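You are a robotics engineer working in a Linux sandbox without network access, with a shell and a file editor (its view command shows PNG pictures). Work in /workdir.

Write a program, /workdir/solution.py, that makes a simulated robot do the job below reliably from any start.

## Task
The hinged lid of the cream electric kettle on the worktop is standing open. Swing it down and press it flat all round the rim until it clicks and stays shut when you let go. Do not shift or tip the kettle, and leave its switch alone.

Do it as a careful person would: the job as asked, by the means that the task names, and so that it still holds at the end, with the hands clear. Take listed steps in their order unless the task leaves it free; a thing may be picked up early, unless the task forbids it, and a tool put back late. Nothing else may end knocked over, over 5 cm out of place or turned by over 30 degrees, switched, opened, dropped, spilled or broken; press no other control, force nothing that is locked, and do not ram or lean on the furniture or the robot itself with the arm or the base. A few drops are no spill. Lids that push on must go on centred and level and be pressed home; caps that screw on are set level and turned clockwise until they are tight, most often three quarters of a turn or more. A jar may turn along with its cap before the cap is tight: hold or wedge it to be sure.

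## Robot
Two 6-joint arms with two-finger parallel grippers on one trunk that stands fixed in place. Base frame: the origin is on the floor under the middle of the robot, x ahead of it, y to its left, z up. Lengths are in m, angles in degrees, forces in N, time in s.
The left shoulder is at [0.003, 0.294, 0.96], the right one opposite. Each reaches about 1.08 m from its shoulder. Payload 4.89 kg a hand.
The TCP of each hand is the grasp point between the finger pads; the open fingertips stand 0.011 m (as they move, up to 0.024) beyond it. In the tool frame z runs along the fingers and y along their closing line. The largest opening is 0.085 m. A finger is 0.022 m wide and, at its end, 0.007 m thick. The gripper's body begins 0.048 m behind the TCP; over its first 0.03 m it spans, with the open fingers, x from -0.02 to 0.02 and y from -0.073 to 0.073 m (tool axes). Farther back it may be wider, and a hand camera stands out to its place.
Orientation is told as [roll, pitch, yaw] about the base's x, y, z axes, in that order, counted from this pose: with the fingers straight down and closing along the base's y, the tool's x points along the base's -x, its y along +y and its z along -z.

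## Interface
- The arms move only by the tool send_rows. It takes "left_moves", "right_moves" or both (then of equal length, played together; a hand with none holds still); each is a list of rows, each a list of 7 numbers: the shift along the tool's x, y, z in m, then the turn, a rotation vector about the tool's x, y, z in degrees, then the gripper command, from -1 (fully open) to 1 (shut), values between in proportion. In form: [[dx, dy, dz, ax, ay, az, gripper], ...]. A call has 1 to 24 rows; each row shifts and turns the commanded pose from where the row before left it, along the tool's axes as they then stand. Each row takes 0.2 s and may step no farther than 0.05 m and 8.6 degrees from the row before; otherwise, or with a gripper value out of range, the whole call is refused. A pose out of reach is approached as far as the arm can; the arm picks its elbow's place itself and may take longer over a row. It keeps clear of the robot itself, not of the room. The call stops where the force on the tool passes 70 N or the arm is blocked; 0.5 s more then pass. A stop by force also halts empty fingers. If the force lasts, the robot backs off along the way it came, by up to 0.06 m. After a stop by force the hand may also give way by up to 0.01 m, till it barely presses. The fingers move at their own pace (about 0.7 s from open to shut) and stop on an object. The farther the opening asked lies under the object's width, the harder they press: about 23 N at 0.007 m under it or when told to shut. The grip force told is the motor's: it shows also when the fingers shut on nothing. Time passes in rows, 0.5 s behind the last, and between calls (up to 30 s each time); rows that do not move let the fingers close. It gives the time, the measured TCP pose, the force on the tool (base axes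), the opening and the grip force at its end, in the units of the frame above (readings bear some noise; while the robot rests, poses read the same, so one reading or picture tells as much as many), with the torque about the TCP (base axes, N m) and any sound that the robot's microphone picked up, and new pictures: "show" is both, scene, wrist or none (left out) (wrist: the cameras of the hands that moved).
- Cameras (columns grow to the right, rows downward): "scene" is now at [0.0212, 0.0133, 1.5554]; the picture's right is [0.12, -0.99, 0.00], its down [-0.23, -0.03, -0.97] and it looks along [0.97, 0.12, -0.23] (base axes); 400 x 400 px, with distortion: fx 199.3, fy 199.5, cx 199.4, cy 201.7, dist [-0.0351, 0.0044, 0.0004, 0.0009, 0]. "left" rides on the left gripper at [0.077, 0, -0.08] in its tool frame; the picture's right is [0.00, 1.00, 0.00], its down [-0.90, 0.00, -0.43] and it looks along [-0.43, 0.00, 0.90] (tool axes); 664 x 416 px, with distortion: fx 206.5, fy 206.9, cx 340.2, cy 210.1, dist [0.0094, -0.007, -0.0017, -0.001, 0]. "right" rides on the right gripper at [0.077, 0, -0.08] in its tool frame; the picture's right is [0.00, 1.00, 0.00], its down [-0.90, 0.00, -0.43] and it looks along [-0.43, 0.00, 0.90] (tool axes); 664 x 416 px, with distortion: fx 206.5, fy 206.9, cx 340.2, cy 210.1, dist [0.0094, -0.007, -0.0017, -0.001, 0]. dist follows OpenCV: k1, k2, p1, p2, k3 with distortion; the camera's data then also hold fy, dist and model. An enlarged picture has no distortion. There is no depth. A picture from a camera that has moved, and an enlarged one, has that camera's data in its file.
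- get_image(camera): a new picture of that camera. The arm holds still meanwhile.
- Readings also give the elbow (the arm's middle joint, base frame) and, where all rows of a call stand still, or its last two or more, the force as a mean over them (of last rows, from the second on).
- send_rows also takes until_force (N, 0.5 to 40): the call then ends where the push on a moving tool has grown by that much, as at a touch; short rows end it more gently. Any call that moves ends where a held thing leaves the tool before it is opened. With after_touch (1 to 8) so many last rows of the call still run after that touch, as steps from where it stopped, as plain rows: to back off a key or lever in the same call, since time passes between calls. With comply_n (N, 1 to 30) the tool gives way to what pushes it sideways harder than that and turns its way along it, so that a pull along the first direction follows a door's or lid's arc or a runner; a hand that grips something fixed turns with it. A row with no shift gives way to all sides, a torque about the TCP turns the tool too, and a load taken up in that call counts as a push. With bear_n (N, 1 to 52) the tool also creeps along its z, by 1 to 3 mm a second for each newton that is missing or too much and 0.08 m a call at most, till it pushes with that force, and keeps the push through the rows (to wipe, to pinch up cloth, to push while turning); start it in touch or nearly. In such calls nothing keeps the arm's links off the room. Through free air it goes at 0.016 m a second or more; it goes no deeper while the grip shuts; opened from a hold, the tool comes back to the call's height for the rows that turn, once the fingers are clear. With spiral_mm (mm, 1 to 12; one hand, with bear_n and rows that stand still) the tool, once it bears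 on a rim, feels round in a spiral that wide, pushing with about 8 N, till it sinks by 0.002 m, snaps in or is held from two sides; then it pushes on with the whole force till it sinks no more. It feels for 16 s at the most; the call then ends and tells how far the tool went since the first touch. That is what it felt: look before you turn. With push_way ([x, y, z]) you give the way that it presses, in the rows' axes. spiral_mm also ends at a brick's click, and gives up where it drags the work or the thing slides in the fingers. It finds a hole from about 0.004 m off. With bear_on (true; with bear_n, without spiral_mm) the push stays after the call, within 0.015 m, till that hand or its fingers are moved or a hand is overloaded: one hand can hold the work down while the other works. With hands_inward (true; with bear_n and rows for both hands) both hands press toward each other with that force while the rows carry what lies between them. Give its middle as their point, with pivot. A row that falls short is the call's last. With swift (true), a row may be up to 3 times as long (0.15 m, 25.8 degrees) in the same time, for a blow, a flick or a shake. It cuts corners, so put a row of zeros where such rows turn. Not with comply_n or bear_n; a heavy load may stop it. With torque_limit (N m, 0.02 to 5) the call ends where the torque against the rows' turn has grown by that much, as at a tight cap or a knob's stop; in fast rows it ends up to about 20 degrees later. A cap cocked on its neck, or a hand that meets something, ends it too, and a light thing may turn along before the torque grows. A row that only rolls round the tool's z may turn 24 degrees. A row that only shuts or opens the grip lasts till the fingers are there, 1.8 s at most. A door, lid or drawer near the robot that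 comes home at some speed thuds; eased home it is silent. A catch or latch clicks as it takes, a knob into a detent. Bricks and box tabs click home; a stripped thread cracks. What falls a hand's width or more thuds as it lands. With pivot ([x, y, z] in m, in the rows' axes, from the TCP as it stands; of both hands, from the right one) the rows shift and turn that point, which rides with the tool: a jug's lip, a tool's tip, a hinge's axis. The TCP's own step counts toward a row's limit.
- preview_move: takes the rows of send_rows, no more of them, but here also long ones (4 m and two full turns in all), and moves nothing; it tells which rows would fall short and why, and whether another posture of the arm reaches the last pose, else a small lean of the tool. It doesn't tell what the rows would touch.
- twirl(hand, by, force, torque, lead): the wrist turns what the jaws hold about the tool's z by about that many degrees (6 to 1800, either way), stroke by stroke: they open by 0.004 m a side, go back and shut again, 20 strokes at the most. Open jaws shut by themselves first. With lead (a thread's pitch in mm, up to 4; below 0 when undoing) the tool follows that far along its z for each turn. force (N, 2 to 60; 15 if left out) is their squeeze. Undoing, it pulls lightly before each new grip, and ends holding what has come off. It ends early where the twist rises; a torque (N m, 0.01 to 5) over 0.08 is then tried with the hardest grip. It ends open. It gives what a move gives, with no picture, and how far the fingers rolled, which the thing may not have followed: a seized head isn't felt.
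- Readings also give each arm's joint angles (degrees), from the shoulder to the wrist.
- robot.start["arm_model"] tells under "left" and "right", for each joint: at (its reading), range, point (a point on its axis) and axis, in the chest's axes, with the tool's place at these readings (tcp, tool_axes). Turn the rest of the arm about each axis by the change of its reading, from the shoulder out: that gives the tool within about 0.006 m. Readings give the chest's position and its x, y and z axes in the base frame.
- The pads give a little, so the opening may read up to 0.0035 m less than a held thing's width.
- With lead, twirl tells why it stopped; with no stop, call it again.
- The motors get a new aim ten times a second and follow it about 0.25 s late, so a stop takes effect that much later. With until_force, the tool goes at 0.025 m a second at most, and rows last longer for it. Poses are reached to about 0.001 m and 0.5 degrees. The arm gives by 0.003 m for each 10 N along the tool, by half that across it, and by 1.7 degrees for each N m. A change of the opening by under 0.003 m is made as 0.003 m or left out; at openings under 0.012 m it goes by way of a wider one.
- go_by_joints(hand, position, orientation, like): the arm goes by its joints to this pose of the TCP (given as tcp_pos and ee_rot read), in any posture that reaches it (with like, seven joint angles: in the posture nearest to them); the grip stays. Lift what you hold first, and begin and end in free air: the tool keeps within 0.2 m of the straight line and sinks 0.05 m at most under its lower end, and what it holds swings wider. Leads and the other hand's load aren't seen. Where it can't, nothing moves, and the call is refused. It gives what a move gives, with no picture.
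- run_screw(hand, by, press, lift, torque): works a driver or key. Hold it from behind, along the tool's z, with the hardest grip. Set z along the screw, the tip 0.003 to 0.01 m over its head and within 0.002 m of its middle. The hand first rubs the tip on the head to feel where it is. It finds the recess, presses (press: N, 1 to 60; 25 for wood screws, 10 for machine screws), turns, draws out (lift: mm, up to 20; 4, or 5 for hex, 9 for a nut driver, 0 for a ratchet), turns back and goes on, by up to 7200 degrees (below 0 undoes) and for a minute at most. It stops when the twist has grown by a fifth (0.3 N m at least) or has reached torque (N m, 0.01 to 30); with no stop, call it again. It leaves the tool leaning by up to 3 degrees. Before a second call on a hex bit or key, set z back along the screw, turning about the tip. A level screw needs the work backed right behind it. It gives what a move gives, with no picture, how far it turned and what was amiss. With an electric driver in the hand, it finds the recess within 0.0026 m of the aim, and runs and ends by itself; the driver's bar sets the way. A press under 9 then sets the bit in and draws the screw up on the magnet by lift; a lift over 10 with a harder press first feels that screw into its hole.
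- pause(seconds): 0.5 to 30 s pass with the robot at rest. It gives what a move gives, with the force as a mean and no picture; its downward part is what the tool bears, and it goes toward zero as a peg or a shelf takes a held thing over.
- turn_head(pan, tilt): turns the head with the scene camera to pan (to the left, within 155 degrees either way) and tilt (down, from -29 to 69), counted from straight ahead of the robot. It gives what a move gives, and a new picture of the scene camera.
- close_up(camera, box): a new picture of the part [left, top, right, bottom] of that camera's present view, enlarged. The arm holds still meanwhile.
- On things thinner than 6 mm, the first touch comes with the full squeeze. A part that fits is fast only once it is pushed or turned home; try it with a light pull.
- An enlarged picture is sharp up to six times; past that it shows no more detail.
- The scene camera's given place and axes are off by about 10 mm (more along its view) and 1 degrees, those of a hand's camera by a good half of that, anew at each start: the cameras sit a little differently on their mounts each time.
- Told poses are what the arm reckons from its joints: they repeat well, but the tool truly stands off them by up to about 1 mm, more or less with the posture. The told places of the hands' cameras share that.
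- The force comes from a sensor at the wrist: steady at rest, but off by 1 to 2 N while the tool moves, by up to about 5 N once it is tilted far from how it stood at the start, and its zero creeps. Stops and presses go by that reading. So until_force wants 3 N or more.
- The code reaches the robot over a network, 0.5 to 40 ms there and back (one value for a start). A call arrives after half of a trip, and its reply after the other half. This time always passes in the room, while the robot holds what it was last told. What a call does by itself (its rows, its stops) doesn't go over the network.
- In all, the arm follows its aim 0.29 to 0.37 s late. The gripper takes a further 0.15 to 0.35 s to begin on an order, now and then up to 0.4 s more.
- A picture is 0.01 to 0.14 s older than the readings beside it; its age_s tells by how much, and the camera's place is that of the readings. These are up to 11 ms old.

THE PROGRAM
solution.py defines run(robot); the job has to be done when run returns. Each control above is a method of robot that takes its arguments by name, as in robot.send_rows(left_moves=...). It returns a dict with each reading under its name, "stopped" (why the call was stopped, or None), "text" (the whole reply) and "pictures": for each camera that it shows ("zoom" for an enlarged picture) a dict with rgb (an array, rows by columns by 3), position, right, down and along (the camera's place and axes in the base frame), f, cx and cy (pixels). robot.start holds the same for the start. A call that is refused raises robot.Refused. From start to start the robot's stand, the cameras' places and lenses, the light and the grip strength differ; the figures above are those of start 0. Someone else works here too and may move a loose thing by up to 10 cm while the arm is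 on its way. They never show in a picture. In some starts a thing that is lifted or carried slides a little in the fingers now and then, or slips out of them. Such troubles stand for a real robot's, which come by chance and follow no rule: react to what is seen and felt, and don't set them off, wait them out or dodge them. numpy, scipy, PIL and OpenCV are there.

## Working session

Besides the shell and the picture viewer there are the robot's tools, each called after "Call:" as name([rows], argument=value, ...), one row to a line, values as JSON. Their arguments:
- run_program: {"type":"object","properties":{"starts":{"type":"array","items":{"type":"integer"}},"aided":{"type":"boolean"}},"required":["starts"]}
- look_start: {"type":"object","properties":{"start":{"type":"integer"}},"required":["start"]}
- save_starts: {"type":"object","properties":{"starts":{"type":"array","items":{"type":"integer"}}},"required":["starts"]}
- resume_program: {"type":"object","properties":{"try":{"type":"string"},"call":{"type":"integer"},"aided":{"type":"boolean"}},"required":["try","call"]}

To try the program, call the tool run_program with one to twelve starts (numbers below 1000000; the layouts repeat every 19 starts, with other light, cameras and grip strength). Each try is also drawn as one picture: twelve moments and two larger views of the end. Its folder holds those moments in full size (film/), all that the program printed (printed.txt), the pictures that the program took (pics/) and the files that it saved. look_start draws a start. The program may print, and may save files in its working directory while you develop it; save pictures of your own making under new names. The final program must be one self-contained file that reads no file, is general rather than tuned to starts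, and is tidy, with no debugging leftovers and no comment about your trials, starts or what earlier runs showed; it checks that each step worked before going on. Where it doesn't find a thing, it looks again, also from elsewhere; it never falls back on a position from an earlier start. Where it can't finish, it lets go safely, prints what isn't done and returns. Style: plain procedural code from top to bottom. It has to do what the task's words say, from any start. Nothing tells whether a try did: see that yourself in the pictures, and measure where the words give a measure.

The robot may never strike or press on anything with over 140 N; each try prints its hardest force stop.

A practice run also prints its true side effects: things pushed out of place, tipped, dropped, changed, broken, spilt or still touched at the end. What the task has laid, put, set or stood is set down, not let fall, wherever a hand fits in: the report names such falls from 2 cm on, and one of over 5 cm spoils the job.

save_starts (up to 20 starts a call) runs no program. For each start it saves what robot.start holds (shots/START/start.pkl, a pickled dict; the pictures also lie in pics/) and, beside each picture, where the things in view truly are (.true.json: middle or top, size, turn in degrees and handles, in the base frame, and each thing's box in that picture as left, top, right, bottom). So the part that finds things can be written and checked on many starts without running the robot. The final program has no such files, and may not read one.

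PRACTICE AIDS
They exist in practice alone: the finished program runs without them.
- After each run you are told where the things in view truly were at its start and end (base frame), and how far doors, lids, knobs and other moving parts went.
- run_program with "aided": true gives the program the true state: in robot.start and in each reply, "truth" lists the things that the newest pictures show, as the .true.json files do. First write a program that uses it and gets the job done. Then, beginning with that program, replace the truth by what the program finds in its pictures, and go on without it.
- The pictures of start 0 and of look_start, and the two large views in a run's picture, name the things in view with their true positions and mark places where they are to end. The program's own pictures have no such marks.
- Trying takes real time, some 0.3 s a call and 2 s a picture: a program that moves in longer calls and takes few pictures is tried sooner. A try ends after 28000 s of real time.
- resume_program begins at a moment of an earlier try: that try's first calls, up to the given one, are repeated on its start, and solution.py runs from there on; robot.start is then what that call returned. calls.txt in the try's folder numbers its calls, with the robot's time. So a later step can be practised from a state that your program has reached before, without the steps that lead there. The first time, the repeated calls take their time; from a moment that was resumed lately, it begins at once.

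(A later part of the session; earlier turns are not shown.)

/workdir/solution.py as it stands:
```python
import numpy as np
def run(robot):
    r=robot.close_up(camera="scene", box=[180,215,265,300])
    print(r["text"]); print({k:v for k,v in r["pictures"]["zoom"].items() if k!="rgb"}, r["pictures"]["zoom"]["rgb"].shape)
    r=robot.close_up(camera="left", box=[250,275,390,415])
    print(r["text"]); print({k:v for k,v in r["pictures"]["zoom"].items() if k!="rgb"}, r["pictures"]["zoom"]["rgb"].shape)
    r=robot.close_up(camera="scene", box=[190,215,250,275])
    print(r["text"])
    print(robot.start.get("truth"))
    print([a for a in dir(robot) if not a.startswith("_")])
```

```bash
cd /workdir; cat > lib_explore.py <<'EOF'
import numpy as np, cv2, pickle
from scipy.spatial.transform import Rotation
DOWN=np.diag([-1.,1.,-1.])
def rot(rpy): return Rotation.from_euler('xyz',rpy,degrees=True).as_matrix()@DOWN
def pose(r,hand): return np.array(r[hand+'_tcp_pos'],float), rot(r[hand+'_ee_rot'])
def rows_through(p,R,way,grip,step=0.04,turn=7.0):
    rows=[]
    for q,S in way:
        rv=Rotation.from_matrix(R.T@S).as_rotvec()
        n=max(1,int(np.ceil(np.linalg.norm(q-p)/step-1e-9)),int(np.ceil(np.degrees(np.linalg.norm(rv))/turn)))
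        for i in range(n):
            rows.append([*map(float,R.T@(q-p)/n),*map(float,np.degrees(rv)/n),grip])
            R=R@Rotation.from_rotvec(rv/n).as_matrix()
        p=q
    return rows
def go(robot,r,hand,way,grip,step=0.04,**kw):
    rows=rows_through(*pose(r,hand),[(np.array(a,float),b) for a,b in way],grip,step)
    for i in range(0,len(rows),24):
        k=dict(kw)
        if i+24<len(rows): k.pop('show',None)
        r=robot.send_rows(**{hand+'_moves':rows[i:i+24]},**k)
        if r['stopped']: break
    return r
def brief(r,hand='right',tag=''):
    t=r.get('truth')
    extra=[l for l in r['text'].split('\n') if not l.startswith(('left_','right_','chest','head','time'))]
    print(tag,r['time_s'],r[hand+'_tcp_pos'],r[hand+'_ee_rot'],'F',r[hand+'_wrist_force'],'stop',r['stopped'],[(x['now'],x['pivot']) for x in t if 'now' in x] if t else None,extra)
EOF
cat lib_explore.py > solution.py; cat >> solution.py <<'EOF'
def run(robot):
    r=robot.start
    H=np.array(r['truth'][0]['pivot'])
    C=H+[0,0.06,0]
    for off,rpy in [((-0.33,-0.20,0.16),(0,-40,30)),((-0.22,-0.16,0.14),(0,-40,30)),((-0.16,-0.03,0.16),(0,-30,10))]:
        r=go(robot,r,'right',[(C+off,rot(rpy))],-1,show='both')
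        brief(r); print(r['right_joint angles'],r['right_elbow'])
    r=go(robot,r,'right',[(C+(-0.16,-0.12,0.13),rot((0,-52,28)))],1,show='both')
    brief(r); print(r['text']); print(r.keys())
EOF
```

```text
(no output)
```

Call:
run_program(starts=[0], aided=true)

```text
start 0: the program ran to its end; ended at 7 s after 4 calls; force stops 0; side effects: none; picture: runs/004_start0/film.png
truly, at the start (base frame, m): kettle lid middle [0.921, 0.004, 1.186], turned to 82.0 degrees (shut 0.0, open 82.0)
truly, at the end (base frame, m): kettle lid middle [0.921, 0.004, 1.186], turned to 82.0 degrees (shut 0.0, open 82.0); kettle switch middle [0.823, 0.002, 0.952], turned to 0.0 degrees (shut 0.0, open 14.0); kettle middle [0.92, 0.026, 1.028], turned -90.0 degrees; kettle base middle [0.92, 0.058, 0.925], turned -90.0 degrees
truly, parts that move: kettle lid turns from 0 (shut) to 82 (open) degrees: 82 at the start, 82 to 82 on the way, 82 at the end; kettle switch turns from 0 (shut) to 14 (open) degrees: 0 at the start, 0 to 0 on the way, 0 at the end
 2.2 [0.5897, -0.1439, 1.2892] [0.2, -39.8, 29.9] F [-0.2, 0.7, 0.4] stop None [(82.0, [0.92, -0.004, 1.129]), (0.0, [0.857, 0.022, 0.952])] ["right joints allow a turn about the tool's z of: [190.0, -150.0]"]
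[8.9, -6.5, 0.0, 91.9, 123.2, 76.5, -16.4] [0.0119, -0.421, 1.3821]
 3.5 [0.7, -0.1042, 1.2697] [-0.2, -39.9, 30.1] F [-0.4, 1.0, 0.2] stop None [(82.0, [0.92, -0.004, 1.129]), (0.0, [0.857, 0.022, 0.952])] ["right joints allow a turn about the tool's z of: [190.0, -160.0]"]
[11.4, 9.8, 0.0, 78.1, 126.3, 78.3, -14.5] [0.1302, -0.3992, 1.379]
 4.9 [0.7599, 0.0261, 1.2893] [-0.2, -30.2, 10.0] F [0.5, 0.0, 0.5] stop None [(82.0, [0.92, -0.004, 1.129]), (0.0, [0.857, 0.022, 0.952])] ["right joints allow a turn about the tool's z of: [160.0, -180.0]"]
[25.5, 37.4, 0.0, 29.8, 96.5, 97.9, 13.5] [0.2899, -0.3018, 1.2982]
 6.6 [0.7601, -0.0641, 1.2584] [0.3, -52.1, 27.8] F [-0.4, 0.7, 0.8] stop None [(82.0, [0.92, -0.004, 1.129]), (0.0, [0.857, 0.022, 0.952])] ["right joints allow a turn about the tool's z of: [180.0, -160.0]"]
time_s: 6.6
left_tcp_pos: [0.3634, 0.136, 1.3734]
left_ee_rot: [-0.1, 0.1, -0.1]
left_wrist_force: [-0.1, 0.6, -0.2]
left_ft_torque: [-0.08, 0.02, 0.01]
left_gripper_width: 0.0853
left_grasp_force: 0.1
left_joint angles: [24.2, -3.1, 0.0, 57.0, 53.9, 89.8, 24.1]
left_elbow: [0.036, 0.423, 1.3841]
right_tcp_pos: [0.7601, -0.0641, 1.2584]
right_ee_rot: [0.3, -52.1, 27.8]
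right_wrist_force: [-0.4, 0.7, 0.8]
right_ft_torque: [-0.12, 0.11, -0.11]
right_gripper_width: 0.0
right_grasp_force: 18.5
right_joint angles: [13.5, 17.3, 0.0, 78.1, 146.6, 78.4, -8.9]
right_elbow: [0.1809, -0.3839, 1.366]
right joints allow a turn about the tool's z of: [180.0, -160.0]
chest position: [-0.0002, 0.0001, 0.9599]
chest axes: [[1.0, -0.0001, 0.0001], [0.0001, 1.0, 0.0], [-0.0001, 0.0, 1.0]]
head pan, tilt: [7.1, 13.1]
dict_keys(['stopped', 'text', 'time_s', 'left_tcp_pos', 'left_ee_rot', 'left_wrist_force', 'left_ft_torque', 'left_gripper_width', 'left_grasp_force', 'left_joint angles', 'left_elbow', 'right_tcp_pos', 'right_ee_rot', 'right_wrist_force', 'right_ft_torque', 'right_gripper_width', 'right_grasp_force', 'right_joint angles', 'right_elbow', "right joints allow a turn about the tool's z of", 'chest position', 'chest axes', 'head pan, tilt', 'truth', 'pictures'])
```

```bash
cd /workdir; cat > sheet.py <<'EOF'
import sys,glob,cv2,numpy as np
# sheet.py out cols height files...
out,cols,h=sys.argv[1],int(sys.argv[2]),int(sys.argv[3])
ims=[]
for f in sys.argv[4:]:
    i=cv2.imread(f); i=cv2.resize(i,None,fx=h/i.shape[0],fy=h/i.shape[0],interpolation=cv2.INTER_AREA if h<i.shape[0] else cv2.INTER_CUBIC)
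    cv2.putText(i,'/'.join(f.split('/')[-3::2])[:-4],(4,14),0,0.45,(0,255,255),1); ims.append(i)
rows=[np.hstack(ims[i:i+cols]) for i in range(0,len(ims),cols)]
W=max(r.shape[1] for r in rows)
cv2.imwrite(out,np.vstack([np.pad(r,((0,0),(0,W-r.shape[1]),(0,0))) for r in rows]))
EOF
ls runs/004_start0/pics; python sheet.py tmp/a.png 2 416 runs/004_start0/pics/00[1-4]_{right,scene}.png; python sheet.py tmp/a.png 2 416 $(for i in 1 2 3 4; do echo runs/004_start0/pics/00${i}_right.png runs/004_start0/pics/00${i}_scene.png; done)
```

```text
000_left.json
000_left.png
000_right.json
000_right.png
000_scene.json
000_scene.png
001_right.json
001_right.png
001_scene.json
001_scene.png
002_right.json
002_right.png
002_scene.json
002_scene.png
003_right.json
003_right.png
003_scene.json
003_scene.png
004_right.json
004_right.png
004_scene.json
004_scene.png
```

View /workdir/tmp/a.png

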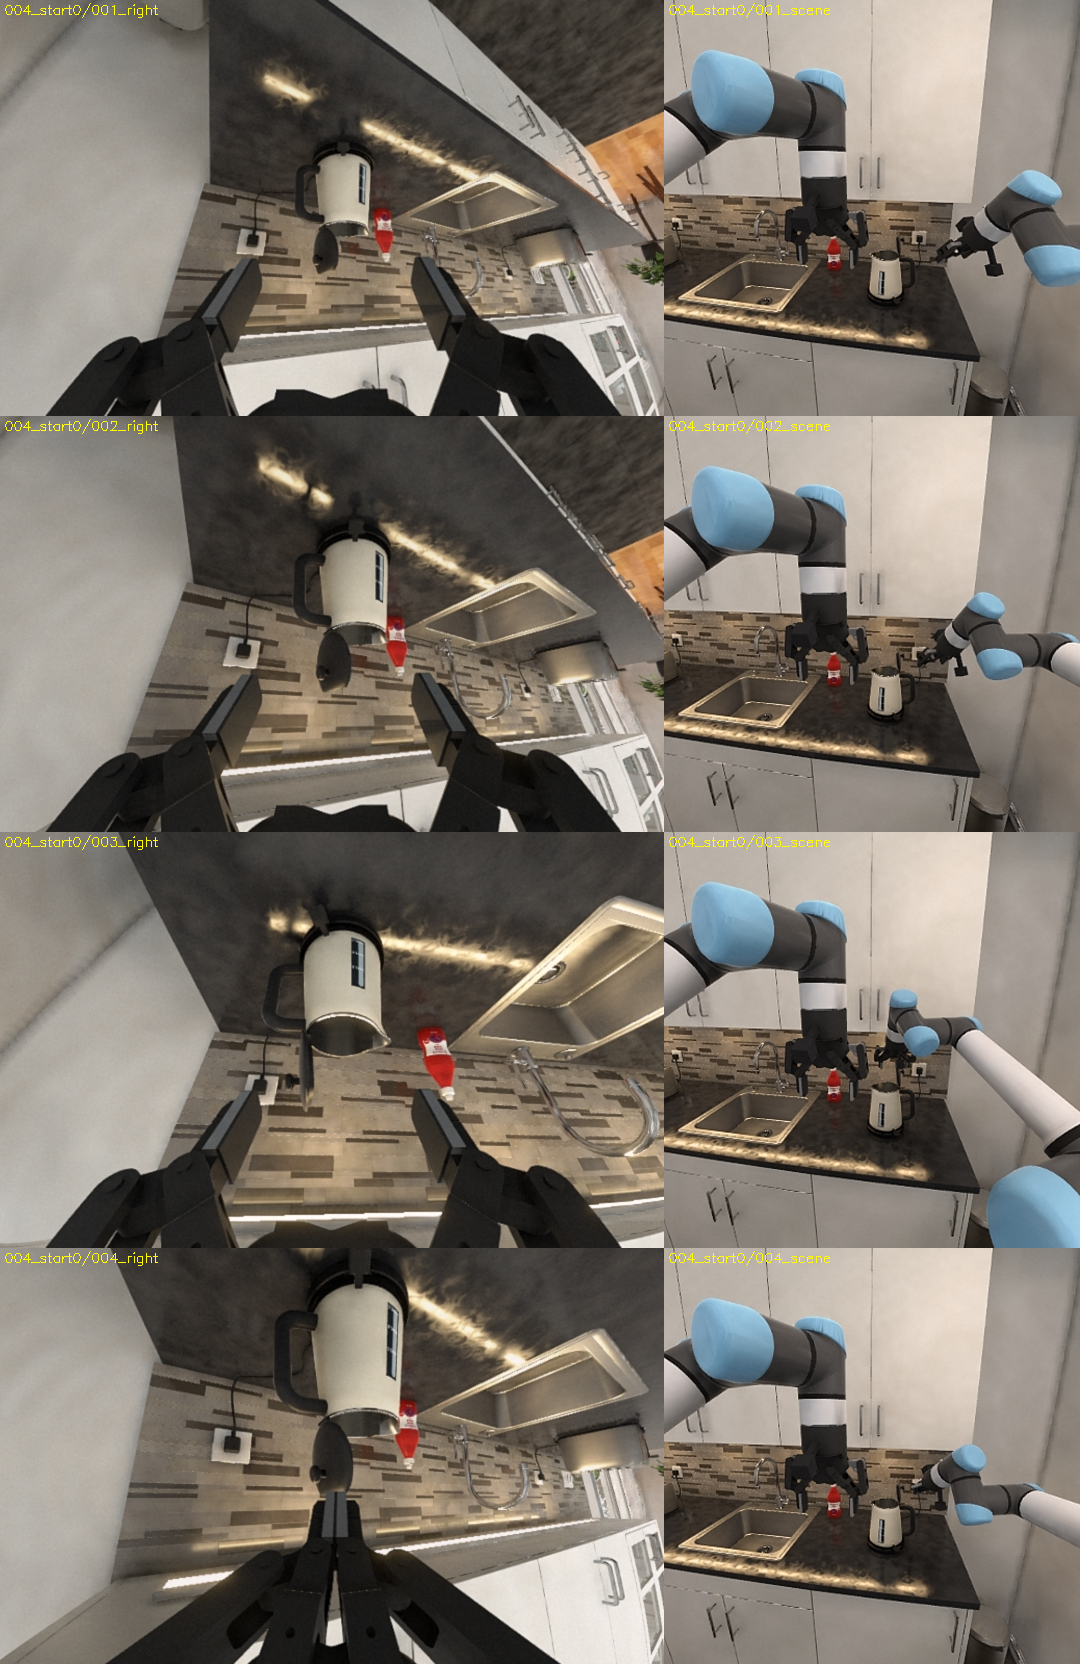

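```bash
cd /workdir; cat lib_explore.py > solution.py; cat >> solution.py <<'EOF'
def run(robot):
    r=robot.start
    H=np.array([0.92,-0.004,1.129])
    R=rot((0,-52,28))
    def at(th,U=0.098,N=0.016,X=-0.006):
        t=np.radians(th)
        return H+U*np.array([0,np.cos(t),np.sin(t)])+N*np.array([0,-np.sin(t),np.cos(t)])+[X,0,0]-0.024*R[:,2]
    r=go(robot,r,'right',[(at(82,U=0.105,N=0.05),R)],1,show='both'); brief(r,tag='pre'); print(r['truth'])
    for th in [86,80,74,66,56,46,36,26,16,10,6,3,0,-2,-4,-6]:
        r=go(robot,r,'right',[(at(th),R)],1,step=0.01,show='wrist',until_force=8); brief(r,tag=th)
        if r['stopped']: break
    r=robot.pause(seconds=0.5); brief(r)
    r=robot.get_image(camera='scene')
    r=robot.close_up(camera="scene", box=[185,205,265,285])
    r=robot.pause(seconds=0.5); brief(r)
    r=go(robot,r,'right',[(at(20),R)],1,step=0.01,show='wrist'); brief(r,tag='up')
    print(r['truth'])
EOF
```

```text
(no output)
```

Call:
resume_program(try="runs/004_start0", call=4, aided=true)

```text
start 0: the program ran to its end; ended at 30 s after 22 calls; force stops 0; side effects: electric kettle lid is still touched; picture: runs/005_start0/film.png
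truly, at the start (base frame, m): kettle lid middle [0.921, 0.004, 1.186], turned to 82.0 degrees (shut 0.0, open 82.0)
truly, at the end (base frame, m): kettle lid middle [0.921, 0.05, 1.15], turned to 21.2 degrees (shut 0.0, open 82.0); kettle middle [0.92, 0.026, 1.028], turned -90.0 degrees; kettle switch middle [0.824, 0.002, 0.952], turned to 0.0 degrees (shut 0.0, open 14.0); kettle base middle [0.92, 0.058, 0.925], turned -90.0 degrees; kettle base cord middle [1.152, -0.055, 0.944]; kettle base plug middle [1.229, -0.12, 1.1], turned -90.0 degrees; dish soap middle [1.13, 0.38, 1.026], turned -80.0 degrees
truly, parts that move: kettle lid turns from 0 (shut) to 82 (open) degrees: 82 at the start, -0 to 82 on the way, 21.2 at the end; kettle switch turns from 0 (shut) to 14 (open) degrees: 0 at the start, 0 to 0 on the way, 0 at the end
ow a turn about the tool's z of: [170.0, -170.0]"]
-4 25.2 [0.8965, 0.0863, 1.1563] [-0.1, -52.0, 27.9] F [0.5, 3.2, 8.6] stop None [(-0.0, [0.92, -0.004, 1.129]), (0.0, [0.857, 0.022, 0.952])] ["right joints allow a turn about the tool's z of: [170.0, -170.0]"]
-6 26.3 [0.897, 0.0865, 1.1565] [0.1, -51.9, 27.9] F [-1.7, 1.2, 2.5] stop stopped in row 1 (right hand): the force on the tool changed by as much as was asked; the commanded pose now lies on the row's line, as far along as the tool got [(-0.0, [0.92, -0.004, 1.129]), (0.0, [0.857, 0.022, 0.952])] ["right joints allow a turn about the tool's z of: [170.0, -170.0]", "stopped in row 1 (right hand): the force on the tool changed by as much as was asked; the commanded pose now lies on the row's line, as far along as the tool got"]
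 27.4 [0.897, 0.0864, 1.1566] [-0.2, -51.5, 27.9] F [-1.3, 2.9, 3.0] stop None [(-0.0, [0.92, -0.004, 1.129]), (0.0, [0.857, 0.022, 0.952])] []
 28.4 [0.8969, 0.0863, 1.1565] [-0.1, -51.7, 28.0] F [1.1, 3.6, 3.3] stop None [(-0.0, [0.92, -0.004, 1.129]), (0.0, [0.857, 0.021, 0.952])] []
up 29.8 [0.8986, 0.0725, 1.1913] [-0.1, -51.5, 27.9] F [-1.0, 0.5, 0.5] stop None [(21.2, [0.92, -0.004, 1.129]), (0.0, [0.858, 0.021, 0.952])] ["right joints allow a turn about the tool's z of: [180.0, -170.0]"]
[{'name': 'kettle lid', 'centre': [0.921, 0.05, 1.15], 'handles': [[0.92, 0.057, 1.178]], 'moves': 'turns', 'axis': [1.0, 0.0, 0.0], 'pivot': [0.92, -0.004, 1.129], 'now': 21.2, 'shut_open': [0.0, 82.0]}, {'name': 'kettle', 'centre': [0.92, 0.026, 1.028], 'size': [0.219, 0.156, 0.196], 'yaw': -90.0, 'tilt': 0, 'foot_top_z': [0.93, 1.126], 'handles': [[0.92, -0.068, 1.043]]}, {'name': 'kettle switch', 'centre': [0.824, 0.002, 0.952], 'handles': [[0.819, -0.001, 0.956]], 'moves': 'turns', 'axis': [0.5, -0.87, 0.0], 'pivot': [0.858, 0.021, 0.952], 'now': 0.0, 'shut_open': [0.0, 14.0]}, {'name': 'kettle base', 'centre': [0.92, 0.058, 0.925], 'size': [0.179, 0.179, 0.023], 'yaw': -90.0, 'tilt': 0, 'foot_top_z': [0.914, 0.937]}, {'name': 'kettle base cord', 'centre': [1.152, -0.055, 0.944], 'corners': [[1.218, -0.118, 1.064], [1.003, 0.038, 0.922], [1.003, 0.038, 0.922], [1.215, -0.132, 0.964]], 'top_z': 1.07}, {'name': 'kettle base plug', 'centre': [1.229, -0.12, 1.1], 'size': [0.036, 0.04, 0.043], 'yaw': -90.0, 'tilt': 90, 'foot_top_z': [1.08, 1.12]}, {'name': 'dish soap', 'centre': [1.13, 0.38, 1.026], 'size': [0.078, 0.05, 0.225], 'yaw': -80.0, 'tilt': 0, 'foot_top_z': [0.914, 1.139]}]
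```

```bash
cd /workdir; sed -e 's/, (0.0, \[0.85[^)]*)//' -e 's/"right joints allow[^"]*"//' runs/005_start0/printed.txt | cut -c1-260; ls runs/005_start0/pics | grep png | tr '\n' ' '
```

```text
pre 8.0 [0.897, -0.0483, 1.2549] [0.4, -51.8, 27.8] F [0.4, 0.6, 1.0] stop None [(82.0, [0.92, -0.004, 1.129])] []
[{'name': 'kettle lid', 'centre': [0.921, 0.004, 1.186], 'handles': [[0.92, -0.017, 1.206]], 'moves': 'turns', 'axis': [1.0, 0.0, 0.0], 'pivot': [0.92, -0.004, 1.129], 'now': 82.0, 'shut_open': [0.0, 82.0]}, {'name': 'kettle', 'centre': [0.92, 0.026, 1.028], '
86 9.8 [0.898, -0.0213, 1.2429] [-0.7, -52.3, 28.5] F [0.4, 0.0, 0.7] stop None [(82.0, [0.92, -0.004, 1.129])] []
80 10.9 [0.8967, -0.0123, 1.2428] [0.4, -52.0, 27.7] F [0.3, -0.3, 0.5] stop None [(82.0, [0.92, -0.004, 1.129])] []
74 11.9 [0.8977, -0.0009, 1.2427] [0.4, -52.0, 27.7] F [0.1, -0.4, 0.7] stop None [(78.2, [0.92, -0.004, 1.129])] []
66 13.1 [0.8976, 0.0124, 1.2397] [-0.4, -51.8, 28.3] F [0.2, 0.2, 1.3] stop None [(-0.0, [0.92, -0.004, 1.129])] [, 'heard: click']
56 14.5 [0.8968, 0.0294, 1.2338] [0.0, -52.3, 28.0] F [0.4, -0.3, 1.0] stop None [(-0.0, [0.92, -0.004, 1.129])] []
46 15.8 [0.8982, 0.0431, 1.2253] [0.0, -52.2, 28.0] F [0.1, -0.6, 1.4] stop None [(-0.0, [0.92, -0.004, 1.129])] []
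36 17.1 [0.8972, 0.0569, 1.2144] [0.3, -51.7, 27.8] F [0.0, -0.5, 1.3] stop None [(-0.0, [0.92, -0.004, 1.129])] []
26 18.4 [0.897, 0.0677, 1.2014] [-0.8, -52.0, 28.6] F [0.6, 0.0, 1.4] stop None [(-0.0, [0.92, -0.004, 1.129])] []
16 19.8 [0.8967, 0.0775, 1.186] [0.0, -52.2, 28.0] F [1.0, 0.3, 1.5] stop None [(-0.0, [0.92, -0.004, 1.129])] []
10 20.8 [0.8976, 0.0804, 1.1767] [0.3, -51.7, 27.8] F [-0.6, 0.0, 1.0] stop None [(-0.0, [0.92, -0.004, 1.129])] []
6 21.8 [0.897, 0.0825, 1.1695] [0.0, -52.2, 28.0] F [0.2, 0.1, 0.5] stop None [(-0.0, [0.92, -0.004, 1.129])] []
3 22.6 [0.8974, 0.0845, 1.1648] [0.3, -51.7, 27.8] F [0.3, -0.1, 0.7] stop None [(-0.0, [0.92, -0.004, 1.129])] []
0 23.4 [0.8971, 0.0854, 1.1606] [0.0, -52.3, 28.0] F [-0.9, 1.8, 2.2] stop None [(-0.0, [0.92, -0.004, 1.129])] []
-2 24.3 [0.8968, 0.0862, 1.1569] [0.0, -52.3, 28.1] F [-2.3, 2.3, 3.9] stop None [(-0.0, [0.92, -0.004, 1.129])] []
-4 25.2 [0.8965, 0.0863, 1.1563] [-0.1, -52.0, 27.9] F [0.5, 3.2, 8.6] stop None [(-0.0, [0.92, -0.004, 1.129])] []
-6 26.3 [0.897, 0.0865, 1.1565] [0.1, -51.9, 27.9] F [-1.7, 1.2, 2.5] stop stopped in row 1 (right hand): the force on the tool changed by as much as was asked; the commanded pose now lies on the row's line, as far along as the tool got [(-0.0, [0.92, -0.004, 
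 27.4 [0.897, 0.0864, 1.1566] [-0.2, -51.5, 27.9] F [-1.3, 2.9, 3.0] stop None [(-0.0, [0.92, -0.004, 1.129])] []
 28.4 [0.8969, 0.0863, 1.1565] [-0.1, -51.7, 28.0] F [1.1, 3.6, 3.3] stop None [(-0.0, [0.92, -0.004, 1.129])] []
up 29.8 [0.8986, 0.0725, 1.1913] [-0.1, -51.5, 27.9] F [-1.0, 0.5, 0.5] stop None [(21.2, [0.92, -0.004, 1.129])] []
[{'name': 'kettle lid', 'centre': [0.921, 0.05, 1.15], 'handles': [[0.92, 0.057, 1.178]], 'moves': 'turns', 'axis': [1.0, 0.0, 0.0], 'pivot': [0.92, -0.004, 1.129], 'now': 21.2, 'shut_open': [0.0, 82.0]}, {'name': 'kettle', 'centre': [0.92, 0.026, 1.028], 'siz
004_right.png 004_scene.png 005_right.png 005_scene.png 006_right.png 007_right.png 008_right.png 009_right.png 011_right.png 012_right.png 013_right.png 014_right.png 016_right.png 017_right.png 018_right.png 019_right.png 020_right.png 021_right.png 023_right.png 024_right.png 026_scene.png 027_zoom.png 029_right.png 
```

View /workdir/runs/005_start0/film.png

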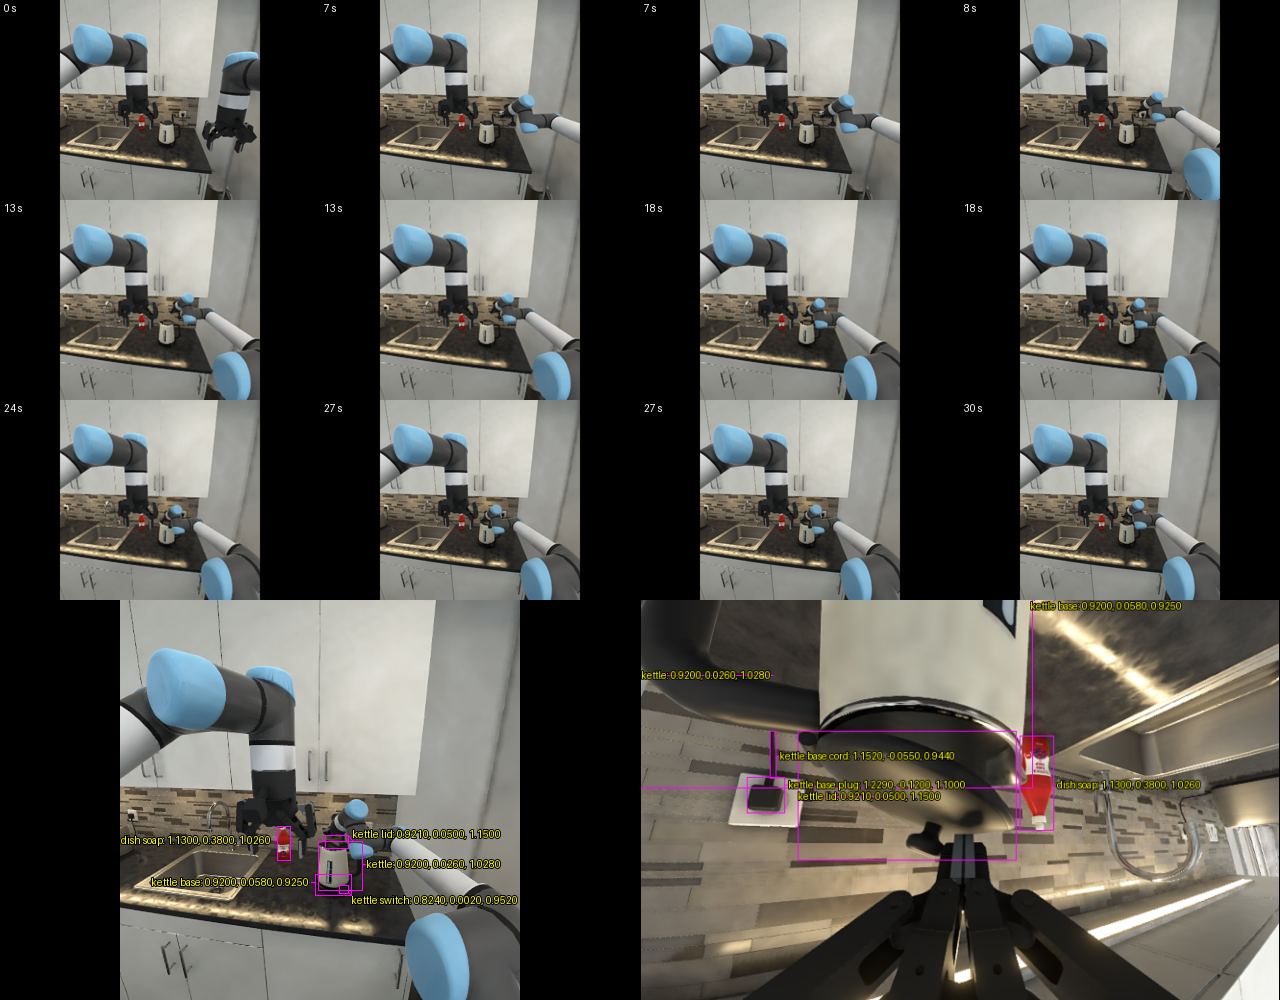

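```bash
cd /workdir; P=runs/005_start0/pics; python sheet.py tmp/a.png 3 416 $P/005_right.png $P/007_right.png $P/008_right.png $P/009_right.png $P/016_right.png $P/019_right.png $P/021_right.png $P/024_right.png $P/029_right.png; python sheet.py tmp/b.png 1 800 $P/027_zoom.png; cat runs/005_start0/calls.txt | tr '\n' ';'
```

```text
1 2.2 s send_rows;2 3.5 s send_rows;3 4.9 s send_rows;4 6.6 s send_rows;5 8.0 s send_rows;6 9.8 s send_rows;7 10.9 s send_rows;8 11.9 s send_rows;9 13.1 s send_rows;10 14.5 s send_rows;11 15.8 s send_rows;12 17.1 s send_rows;13 18.4 s send_rows;14 19.8 s send_rows;15 20.8 s send_rows;16 21.8 s send_rows;17 22.6 s send_rows;18 23.4 s send_rows;19 24.3 s send_rows;20 25.2 s send_rows;21 26.3 s send_rows;22 27.4 s pause;23 27.4 s get_image;24 27.4 s close_up;25 28.4 s pause;26 29.8 s send_rows;
```

View /workdir/tmp/a.png

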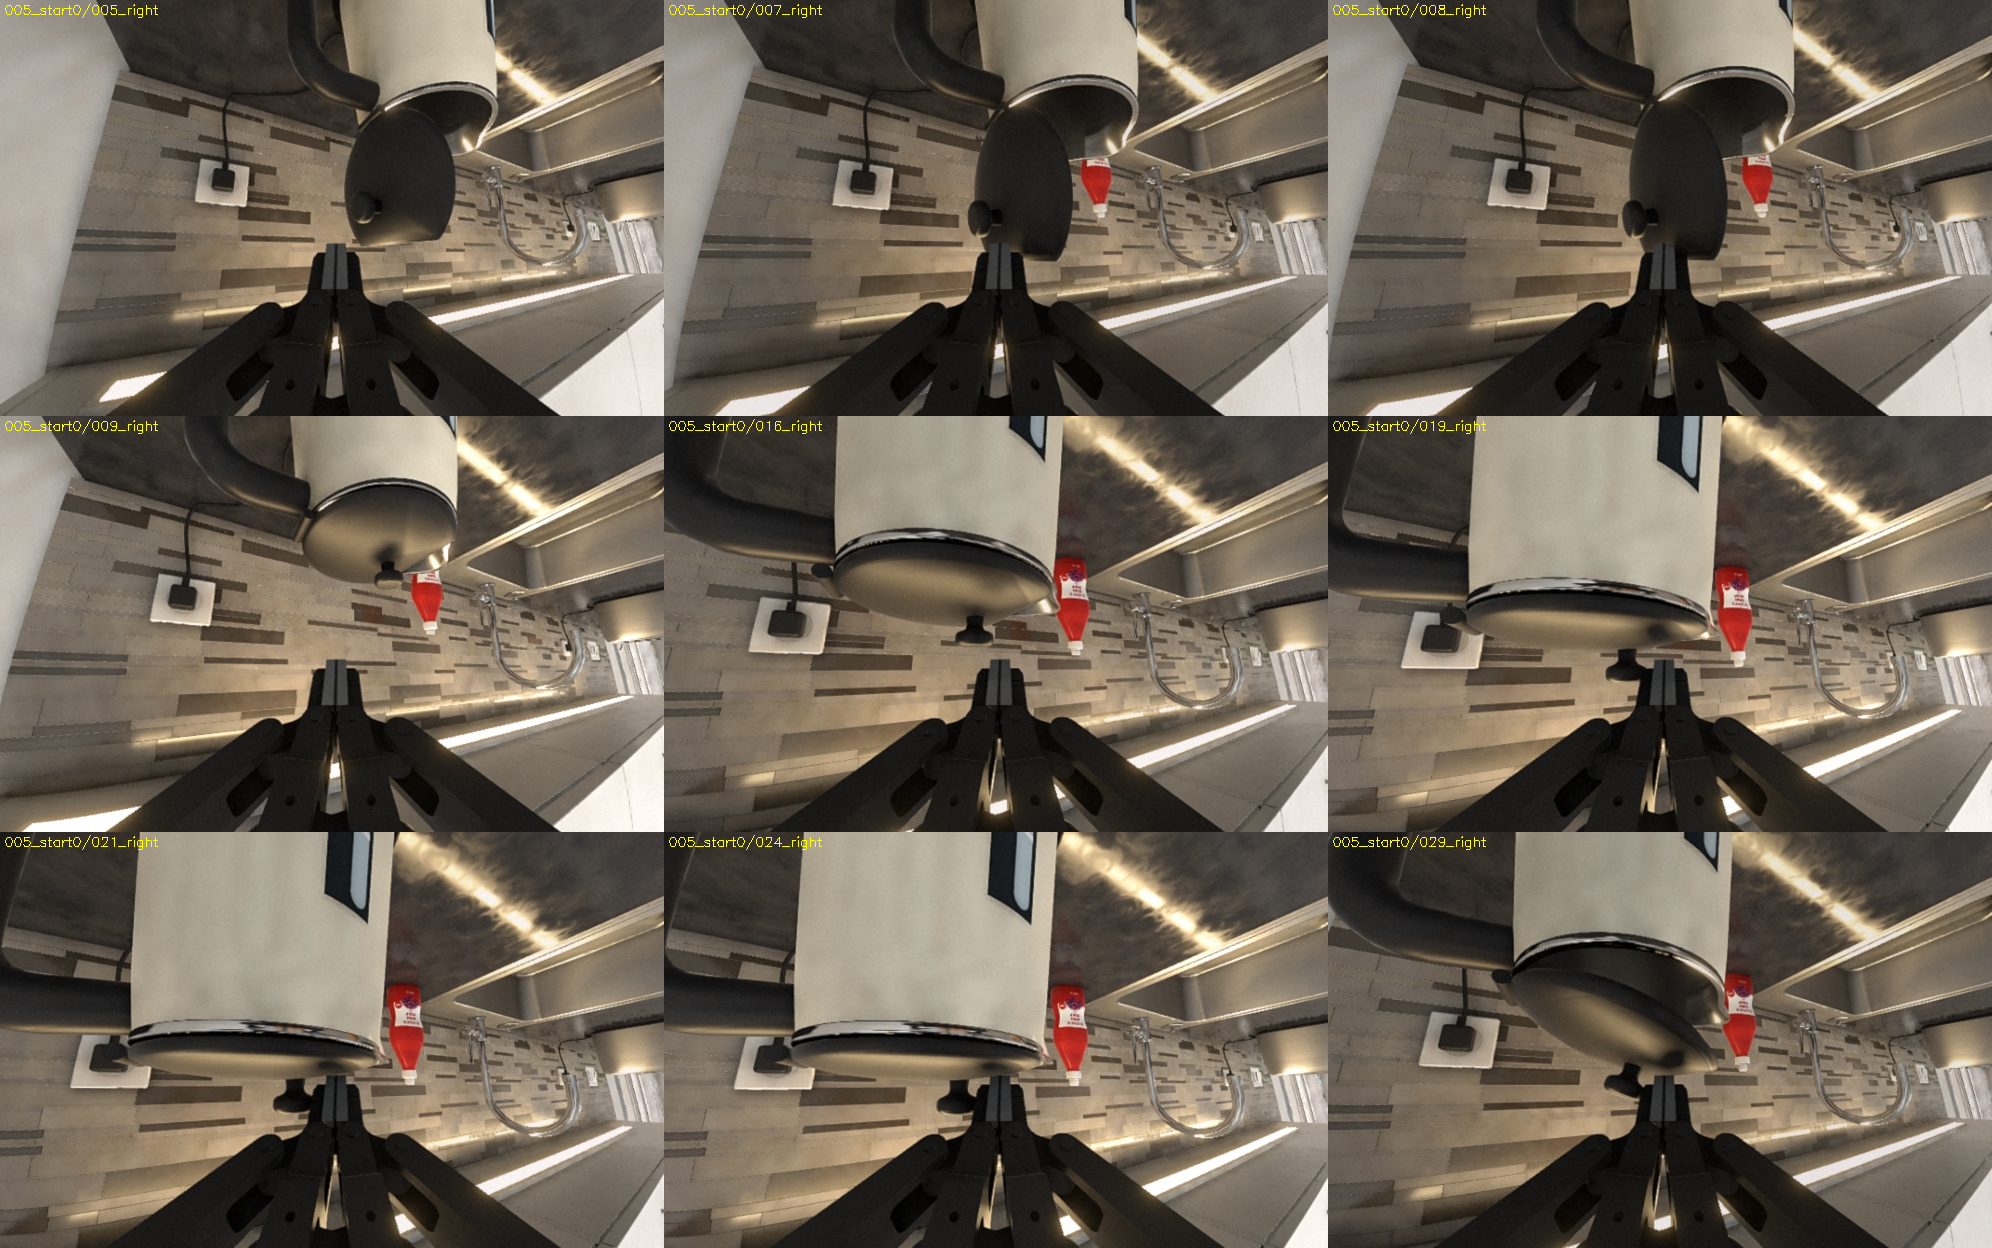

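View /workdir/tmp/b.png

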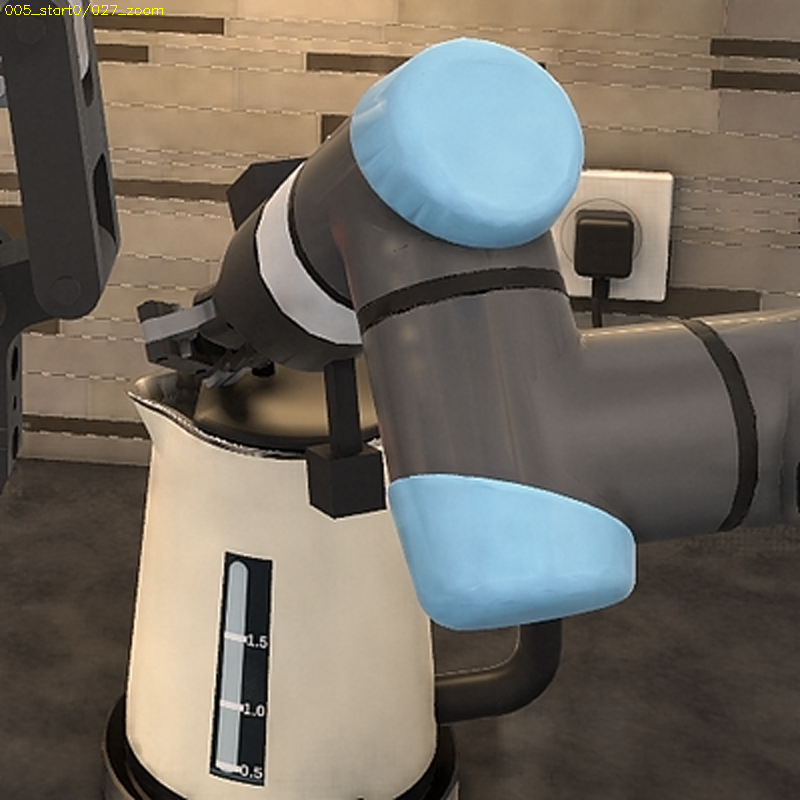

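```bash
cd /workdir; python - <<'EOF'
s=open('lib_explore.py').read()
s=s.replace("if not l.startswith(('left_','right_','chest','head','time'))]","if not l.startswith(('left','right','chest','head','time','stopped'))]").replace("'stop',r['stopped'],[(x['now'],x['pivot']) for x in t if 'now' in x] if t else None","'stop',(r['stopped'] or '')[:70],[(x['name'][7:],x.get('now',x.get('yaw')),x.get('pivot',x['centre'])) for x in t if x['name'] in ('kettle lid','kettle')] if t else None")
open('lib_explore.py','w').write(s)
EOF
cat lib_explore.py > solution.py; cat >> solution.py <<'EOF'
def run(robot):
    r=robot.start
    p,R=pose(r,'right')
    r=go(robot,r,'right',[(p+[-0.003,0.006,0.002],R)],1,step=0.002,show='wrist'); brief(r,tag='aside')
    r=go(robot,r,'right',[(p+[-0.05,0.006,0.04],R)],1,step=0.01,show='wrist'); brief(r,tag='back')
    r=go(robot,r,'right',[(p+[-0.05,0.006,0.06],R)],1,step=0.01,show='wrist'); brief(r,tag='back')
EOF
```

```text
(no output)
```

Call:
resume_program(try="runs/005_start0", call=26, aided=true)

```text
start 0: the program ran to its end; ended at 34 s after 3 calls; force stops 0; side effects: none; picture: runs/006_start0/film.png
truly, at the start (base frame, m): kettle lid middle [0.921, 0.004, 1.186], turned to 82.0 degrees (shut 0.0, open 82.0)
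truly, at the end (base frame, m): kettle lid middle [0.921, 0.054, 1.129], turned to -0.0 degrees (shut 0.0, open 82.0); kettle middle [0.92, 0.026, 1.028], turned -90.0 degrees; kettle switch middle [0.824, 0.002, 0.952], turned to 0.0 degrees (shut 0.0, open 14.0); kettle base middle [0.92, 0.058, 0.925], turned -90.0 degrees; kettle base plug middle [1.229, -0.12, 1.1], turned -90.0 degrees
truly, parts that move: kettle lid turns from 0 (shut) to 82 (open) degrees: 82 at the start, -0 to 82 on the way, -0 at the end; kettle switch turns from 0 (shut) to 14 (open) degrees: 0 at the start, 0 to 0 on the way, 0 at the end
aside 31.3 [0.895, 0.0794, 1.1941] [-0.1, -51.6, 27.9] F [0.5, -0.4, 1.1] stop  [('lid', -0.0, [0.92, -0.004, 1.129]), ('', -90.0, [0.92, 0.026, 1.028])] ['heard: click']
back 33.1 [0.849, 0.0782, 1.2309] [-0.1, -51.6, 27.9] F [1.2, -0.2, 0.5] stop  [('lid', -0.0, [0.92, -0.004, 1.129]), ('', -90.0, [0.92, 0.026, 1.028])] []
back 34.4 [0.8482, 0.0793, 1.2504] [-0.1, -51.5, 27.9] F [0.1, -0.2, 0.7] stop  [('lid', -0.0, [0.92, -0.004, 1.129]), ('', -90.0, [0.92, 0.026, 1.028])] []
```

```bash
cd /workdir; cat lib_explore.py > solution.py; cat >> solution.py <<'EOF'
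def run(robot):
    r=robot.start
    C=np.array([0.92,0.056,1.135])
    R=rot((0,-52,28))
    for off,F in [((-0.035,0.0),10),((-0.028,0.03),20)]:
        q=C+[*off,0]-0.024*R[:,2]
        r=go(robot,r,'right',[(q+[0,0,0.05],R),(q+[0,0,0.025],R)],1,step=0.02,show='wrist'); brief(r,tag='over')
        r=go(robot,r,'right',[(q+[0,0,-0.01],R)],1,step=0.003,show='wrist',until_force=F); brief(r,tag='press')
        r=robot.pause(seconds=0.5); brief(r)
        r=go(robot,r,'right',[(q+[0,0,0.05],R)],1,step=0.01,show='wrist'); brief(r,tag='up')
EOF
```

```text
(no output)
```

Call:
resume_program(try="runs/005_start0", call=9, aided=true)

```text
start 0: the program ran to its end; ended at 27 s after 8 calls; force stops 0; side effects: none; picture: runs/007_start0/film.png
truly, at the start (base frame, m): kettle lid middle [0.921, 0.004, 1.186], turned to 82.0 degrees (shut 0.0, open 82.0)
truly, at the end (base frame, m): kettle lid middle [0.92, 0.054, 1.129], turned to -0.0 degrees (shut 0.0, open 82.0); kettle middle [0.92, 0.026, 1.028], turned -90.0 degrees; kettle switch middle [0.823, 0.002, 0.952], turned to 0.0 degrees (shut 0.0, open 14.0); kettle base middle [0.92, 0.058, 0.925], turned -90.0 degrees; kettle base cord middle [1.152, -0.055, 0.944]; kettle base plug middle [1.229, -0.12, 1.1], turned -90.0 degrees; dish soap middle [1.13, 0.38, 1.026], turned -80.0 degrees
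truly, parts that move: kettle lid turns from 0 (shut) to 82 (open) degrees: 82 at the start, -0 to 82 on the way, -0 at the end; kettle switch turns from 0 (shut) to 14 (open) degrees: 0 at the start, 0 to 0 on the way, 0 at the end
over 15.0 [0.868, 0.0473, 1.1748] [0.2, -52.2, 27.8] F [0.0, 0.0, 1.2] stop  [('lid', -0.0, [0.92, -0.004, 1.129]), ('', -90.0, [0.92, 0.026, 1.028])] []
press 17.6 [0.8677, 0.0469, 1.1563] [0.2, -52.1, 27.8] F [0.0, 0.3, 3.4] stop stopped in row 11 (right hand): the force on the tool changed by as mu [('lid', -0.0, [0.92, -0.004, 1.129]), ('', -90.0, [0.92, 0.026, 1.028])] []
 18.6 [0.8677, 0.0469, 1.1564] [0.2, -52.1, 27.8] F [0.2, 0.1, 2.7] stop  [('lid', -0.0, [0.92, -0.004, 1.129]), ('', -90.0, [0.92, 0.026, 1.028])] []
up 20.2 [0.8691, 0.0474, 1.1989] [-0.5, -51.9, 28.4] F [0.2, 0.7, 0.0] stop  [('lid', -0.0, [0.92, -0.004, 1.129]), ('', -90.0, [0.92, 0.026, 1.028])] []
over 21.7 [0.875, 0.0772, 1.1748] [0.3, -52.0, 27.8] F [0.4, 0.2, 0.7] stop  [('lid', -0.0, [0.92, -0.004, 1.129]), ('', -90.0, [0.92, 0.026, 1.028])] []
press 24.8 [0.8751, 0.0772, 1.1565] [0.3, -52.5, 27.9] F [-0.6, 0.2, 4.4] stop stopped in row 12 (right hand): the force on the tool changed by as mu [('lid', -0.0, [0.92, -0.004, 1.129]), ('', -90.0, [0.92, 0.026, 1.028])] []
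 25.8 [0.8751, 0.0773, 1.1565] [-0.2, -52.1, 28.3] F [0.3, 0.1, 4.2] stop  [('lid', -0.0, [0.92, -0.004, 1.129]), ('', -90.0, [0.92, 0.026, 1.028])] []
up 27.4 [0.8751, 0.077, 1.1984] [-0.2, -51.9, 28.2] F [1.1, 0.4, 0.4] stop  [('lid', -0.0, [0.92, -0.004, 1.129]), ('', -90.0, [0.92, 0.026, 1.028])] []
```

```bash
cd /workdir; ls . runs; python -c "
import cv2,numpy as np
a=cv2.imread('runs/004_start0/pics/001_right.png')[296:416,180:420]
b=cv2.imread('runs/004_start0/pics/004_right.png')[296:416,100:340]
c=cv2.imread('runs/004_start0/pics/001_scene.png')[130:250,120:360]
cv2.imwrite('tmp/a.png',cv2.resize(np.vstack([a,b,c]),None,fx=4,fy=4,interpolation=cv2.INTER_CUBIC))"
```

```text
.:
geo.py
lib_explore.py
pics
runs
sheet.py
shots
solution.py
start0
tmp

runs:
002_start1
003_start0
004_start0
005_start0
006_start0
007_start0
```

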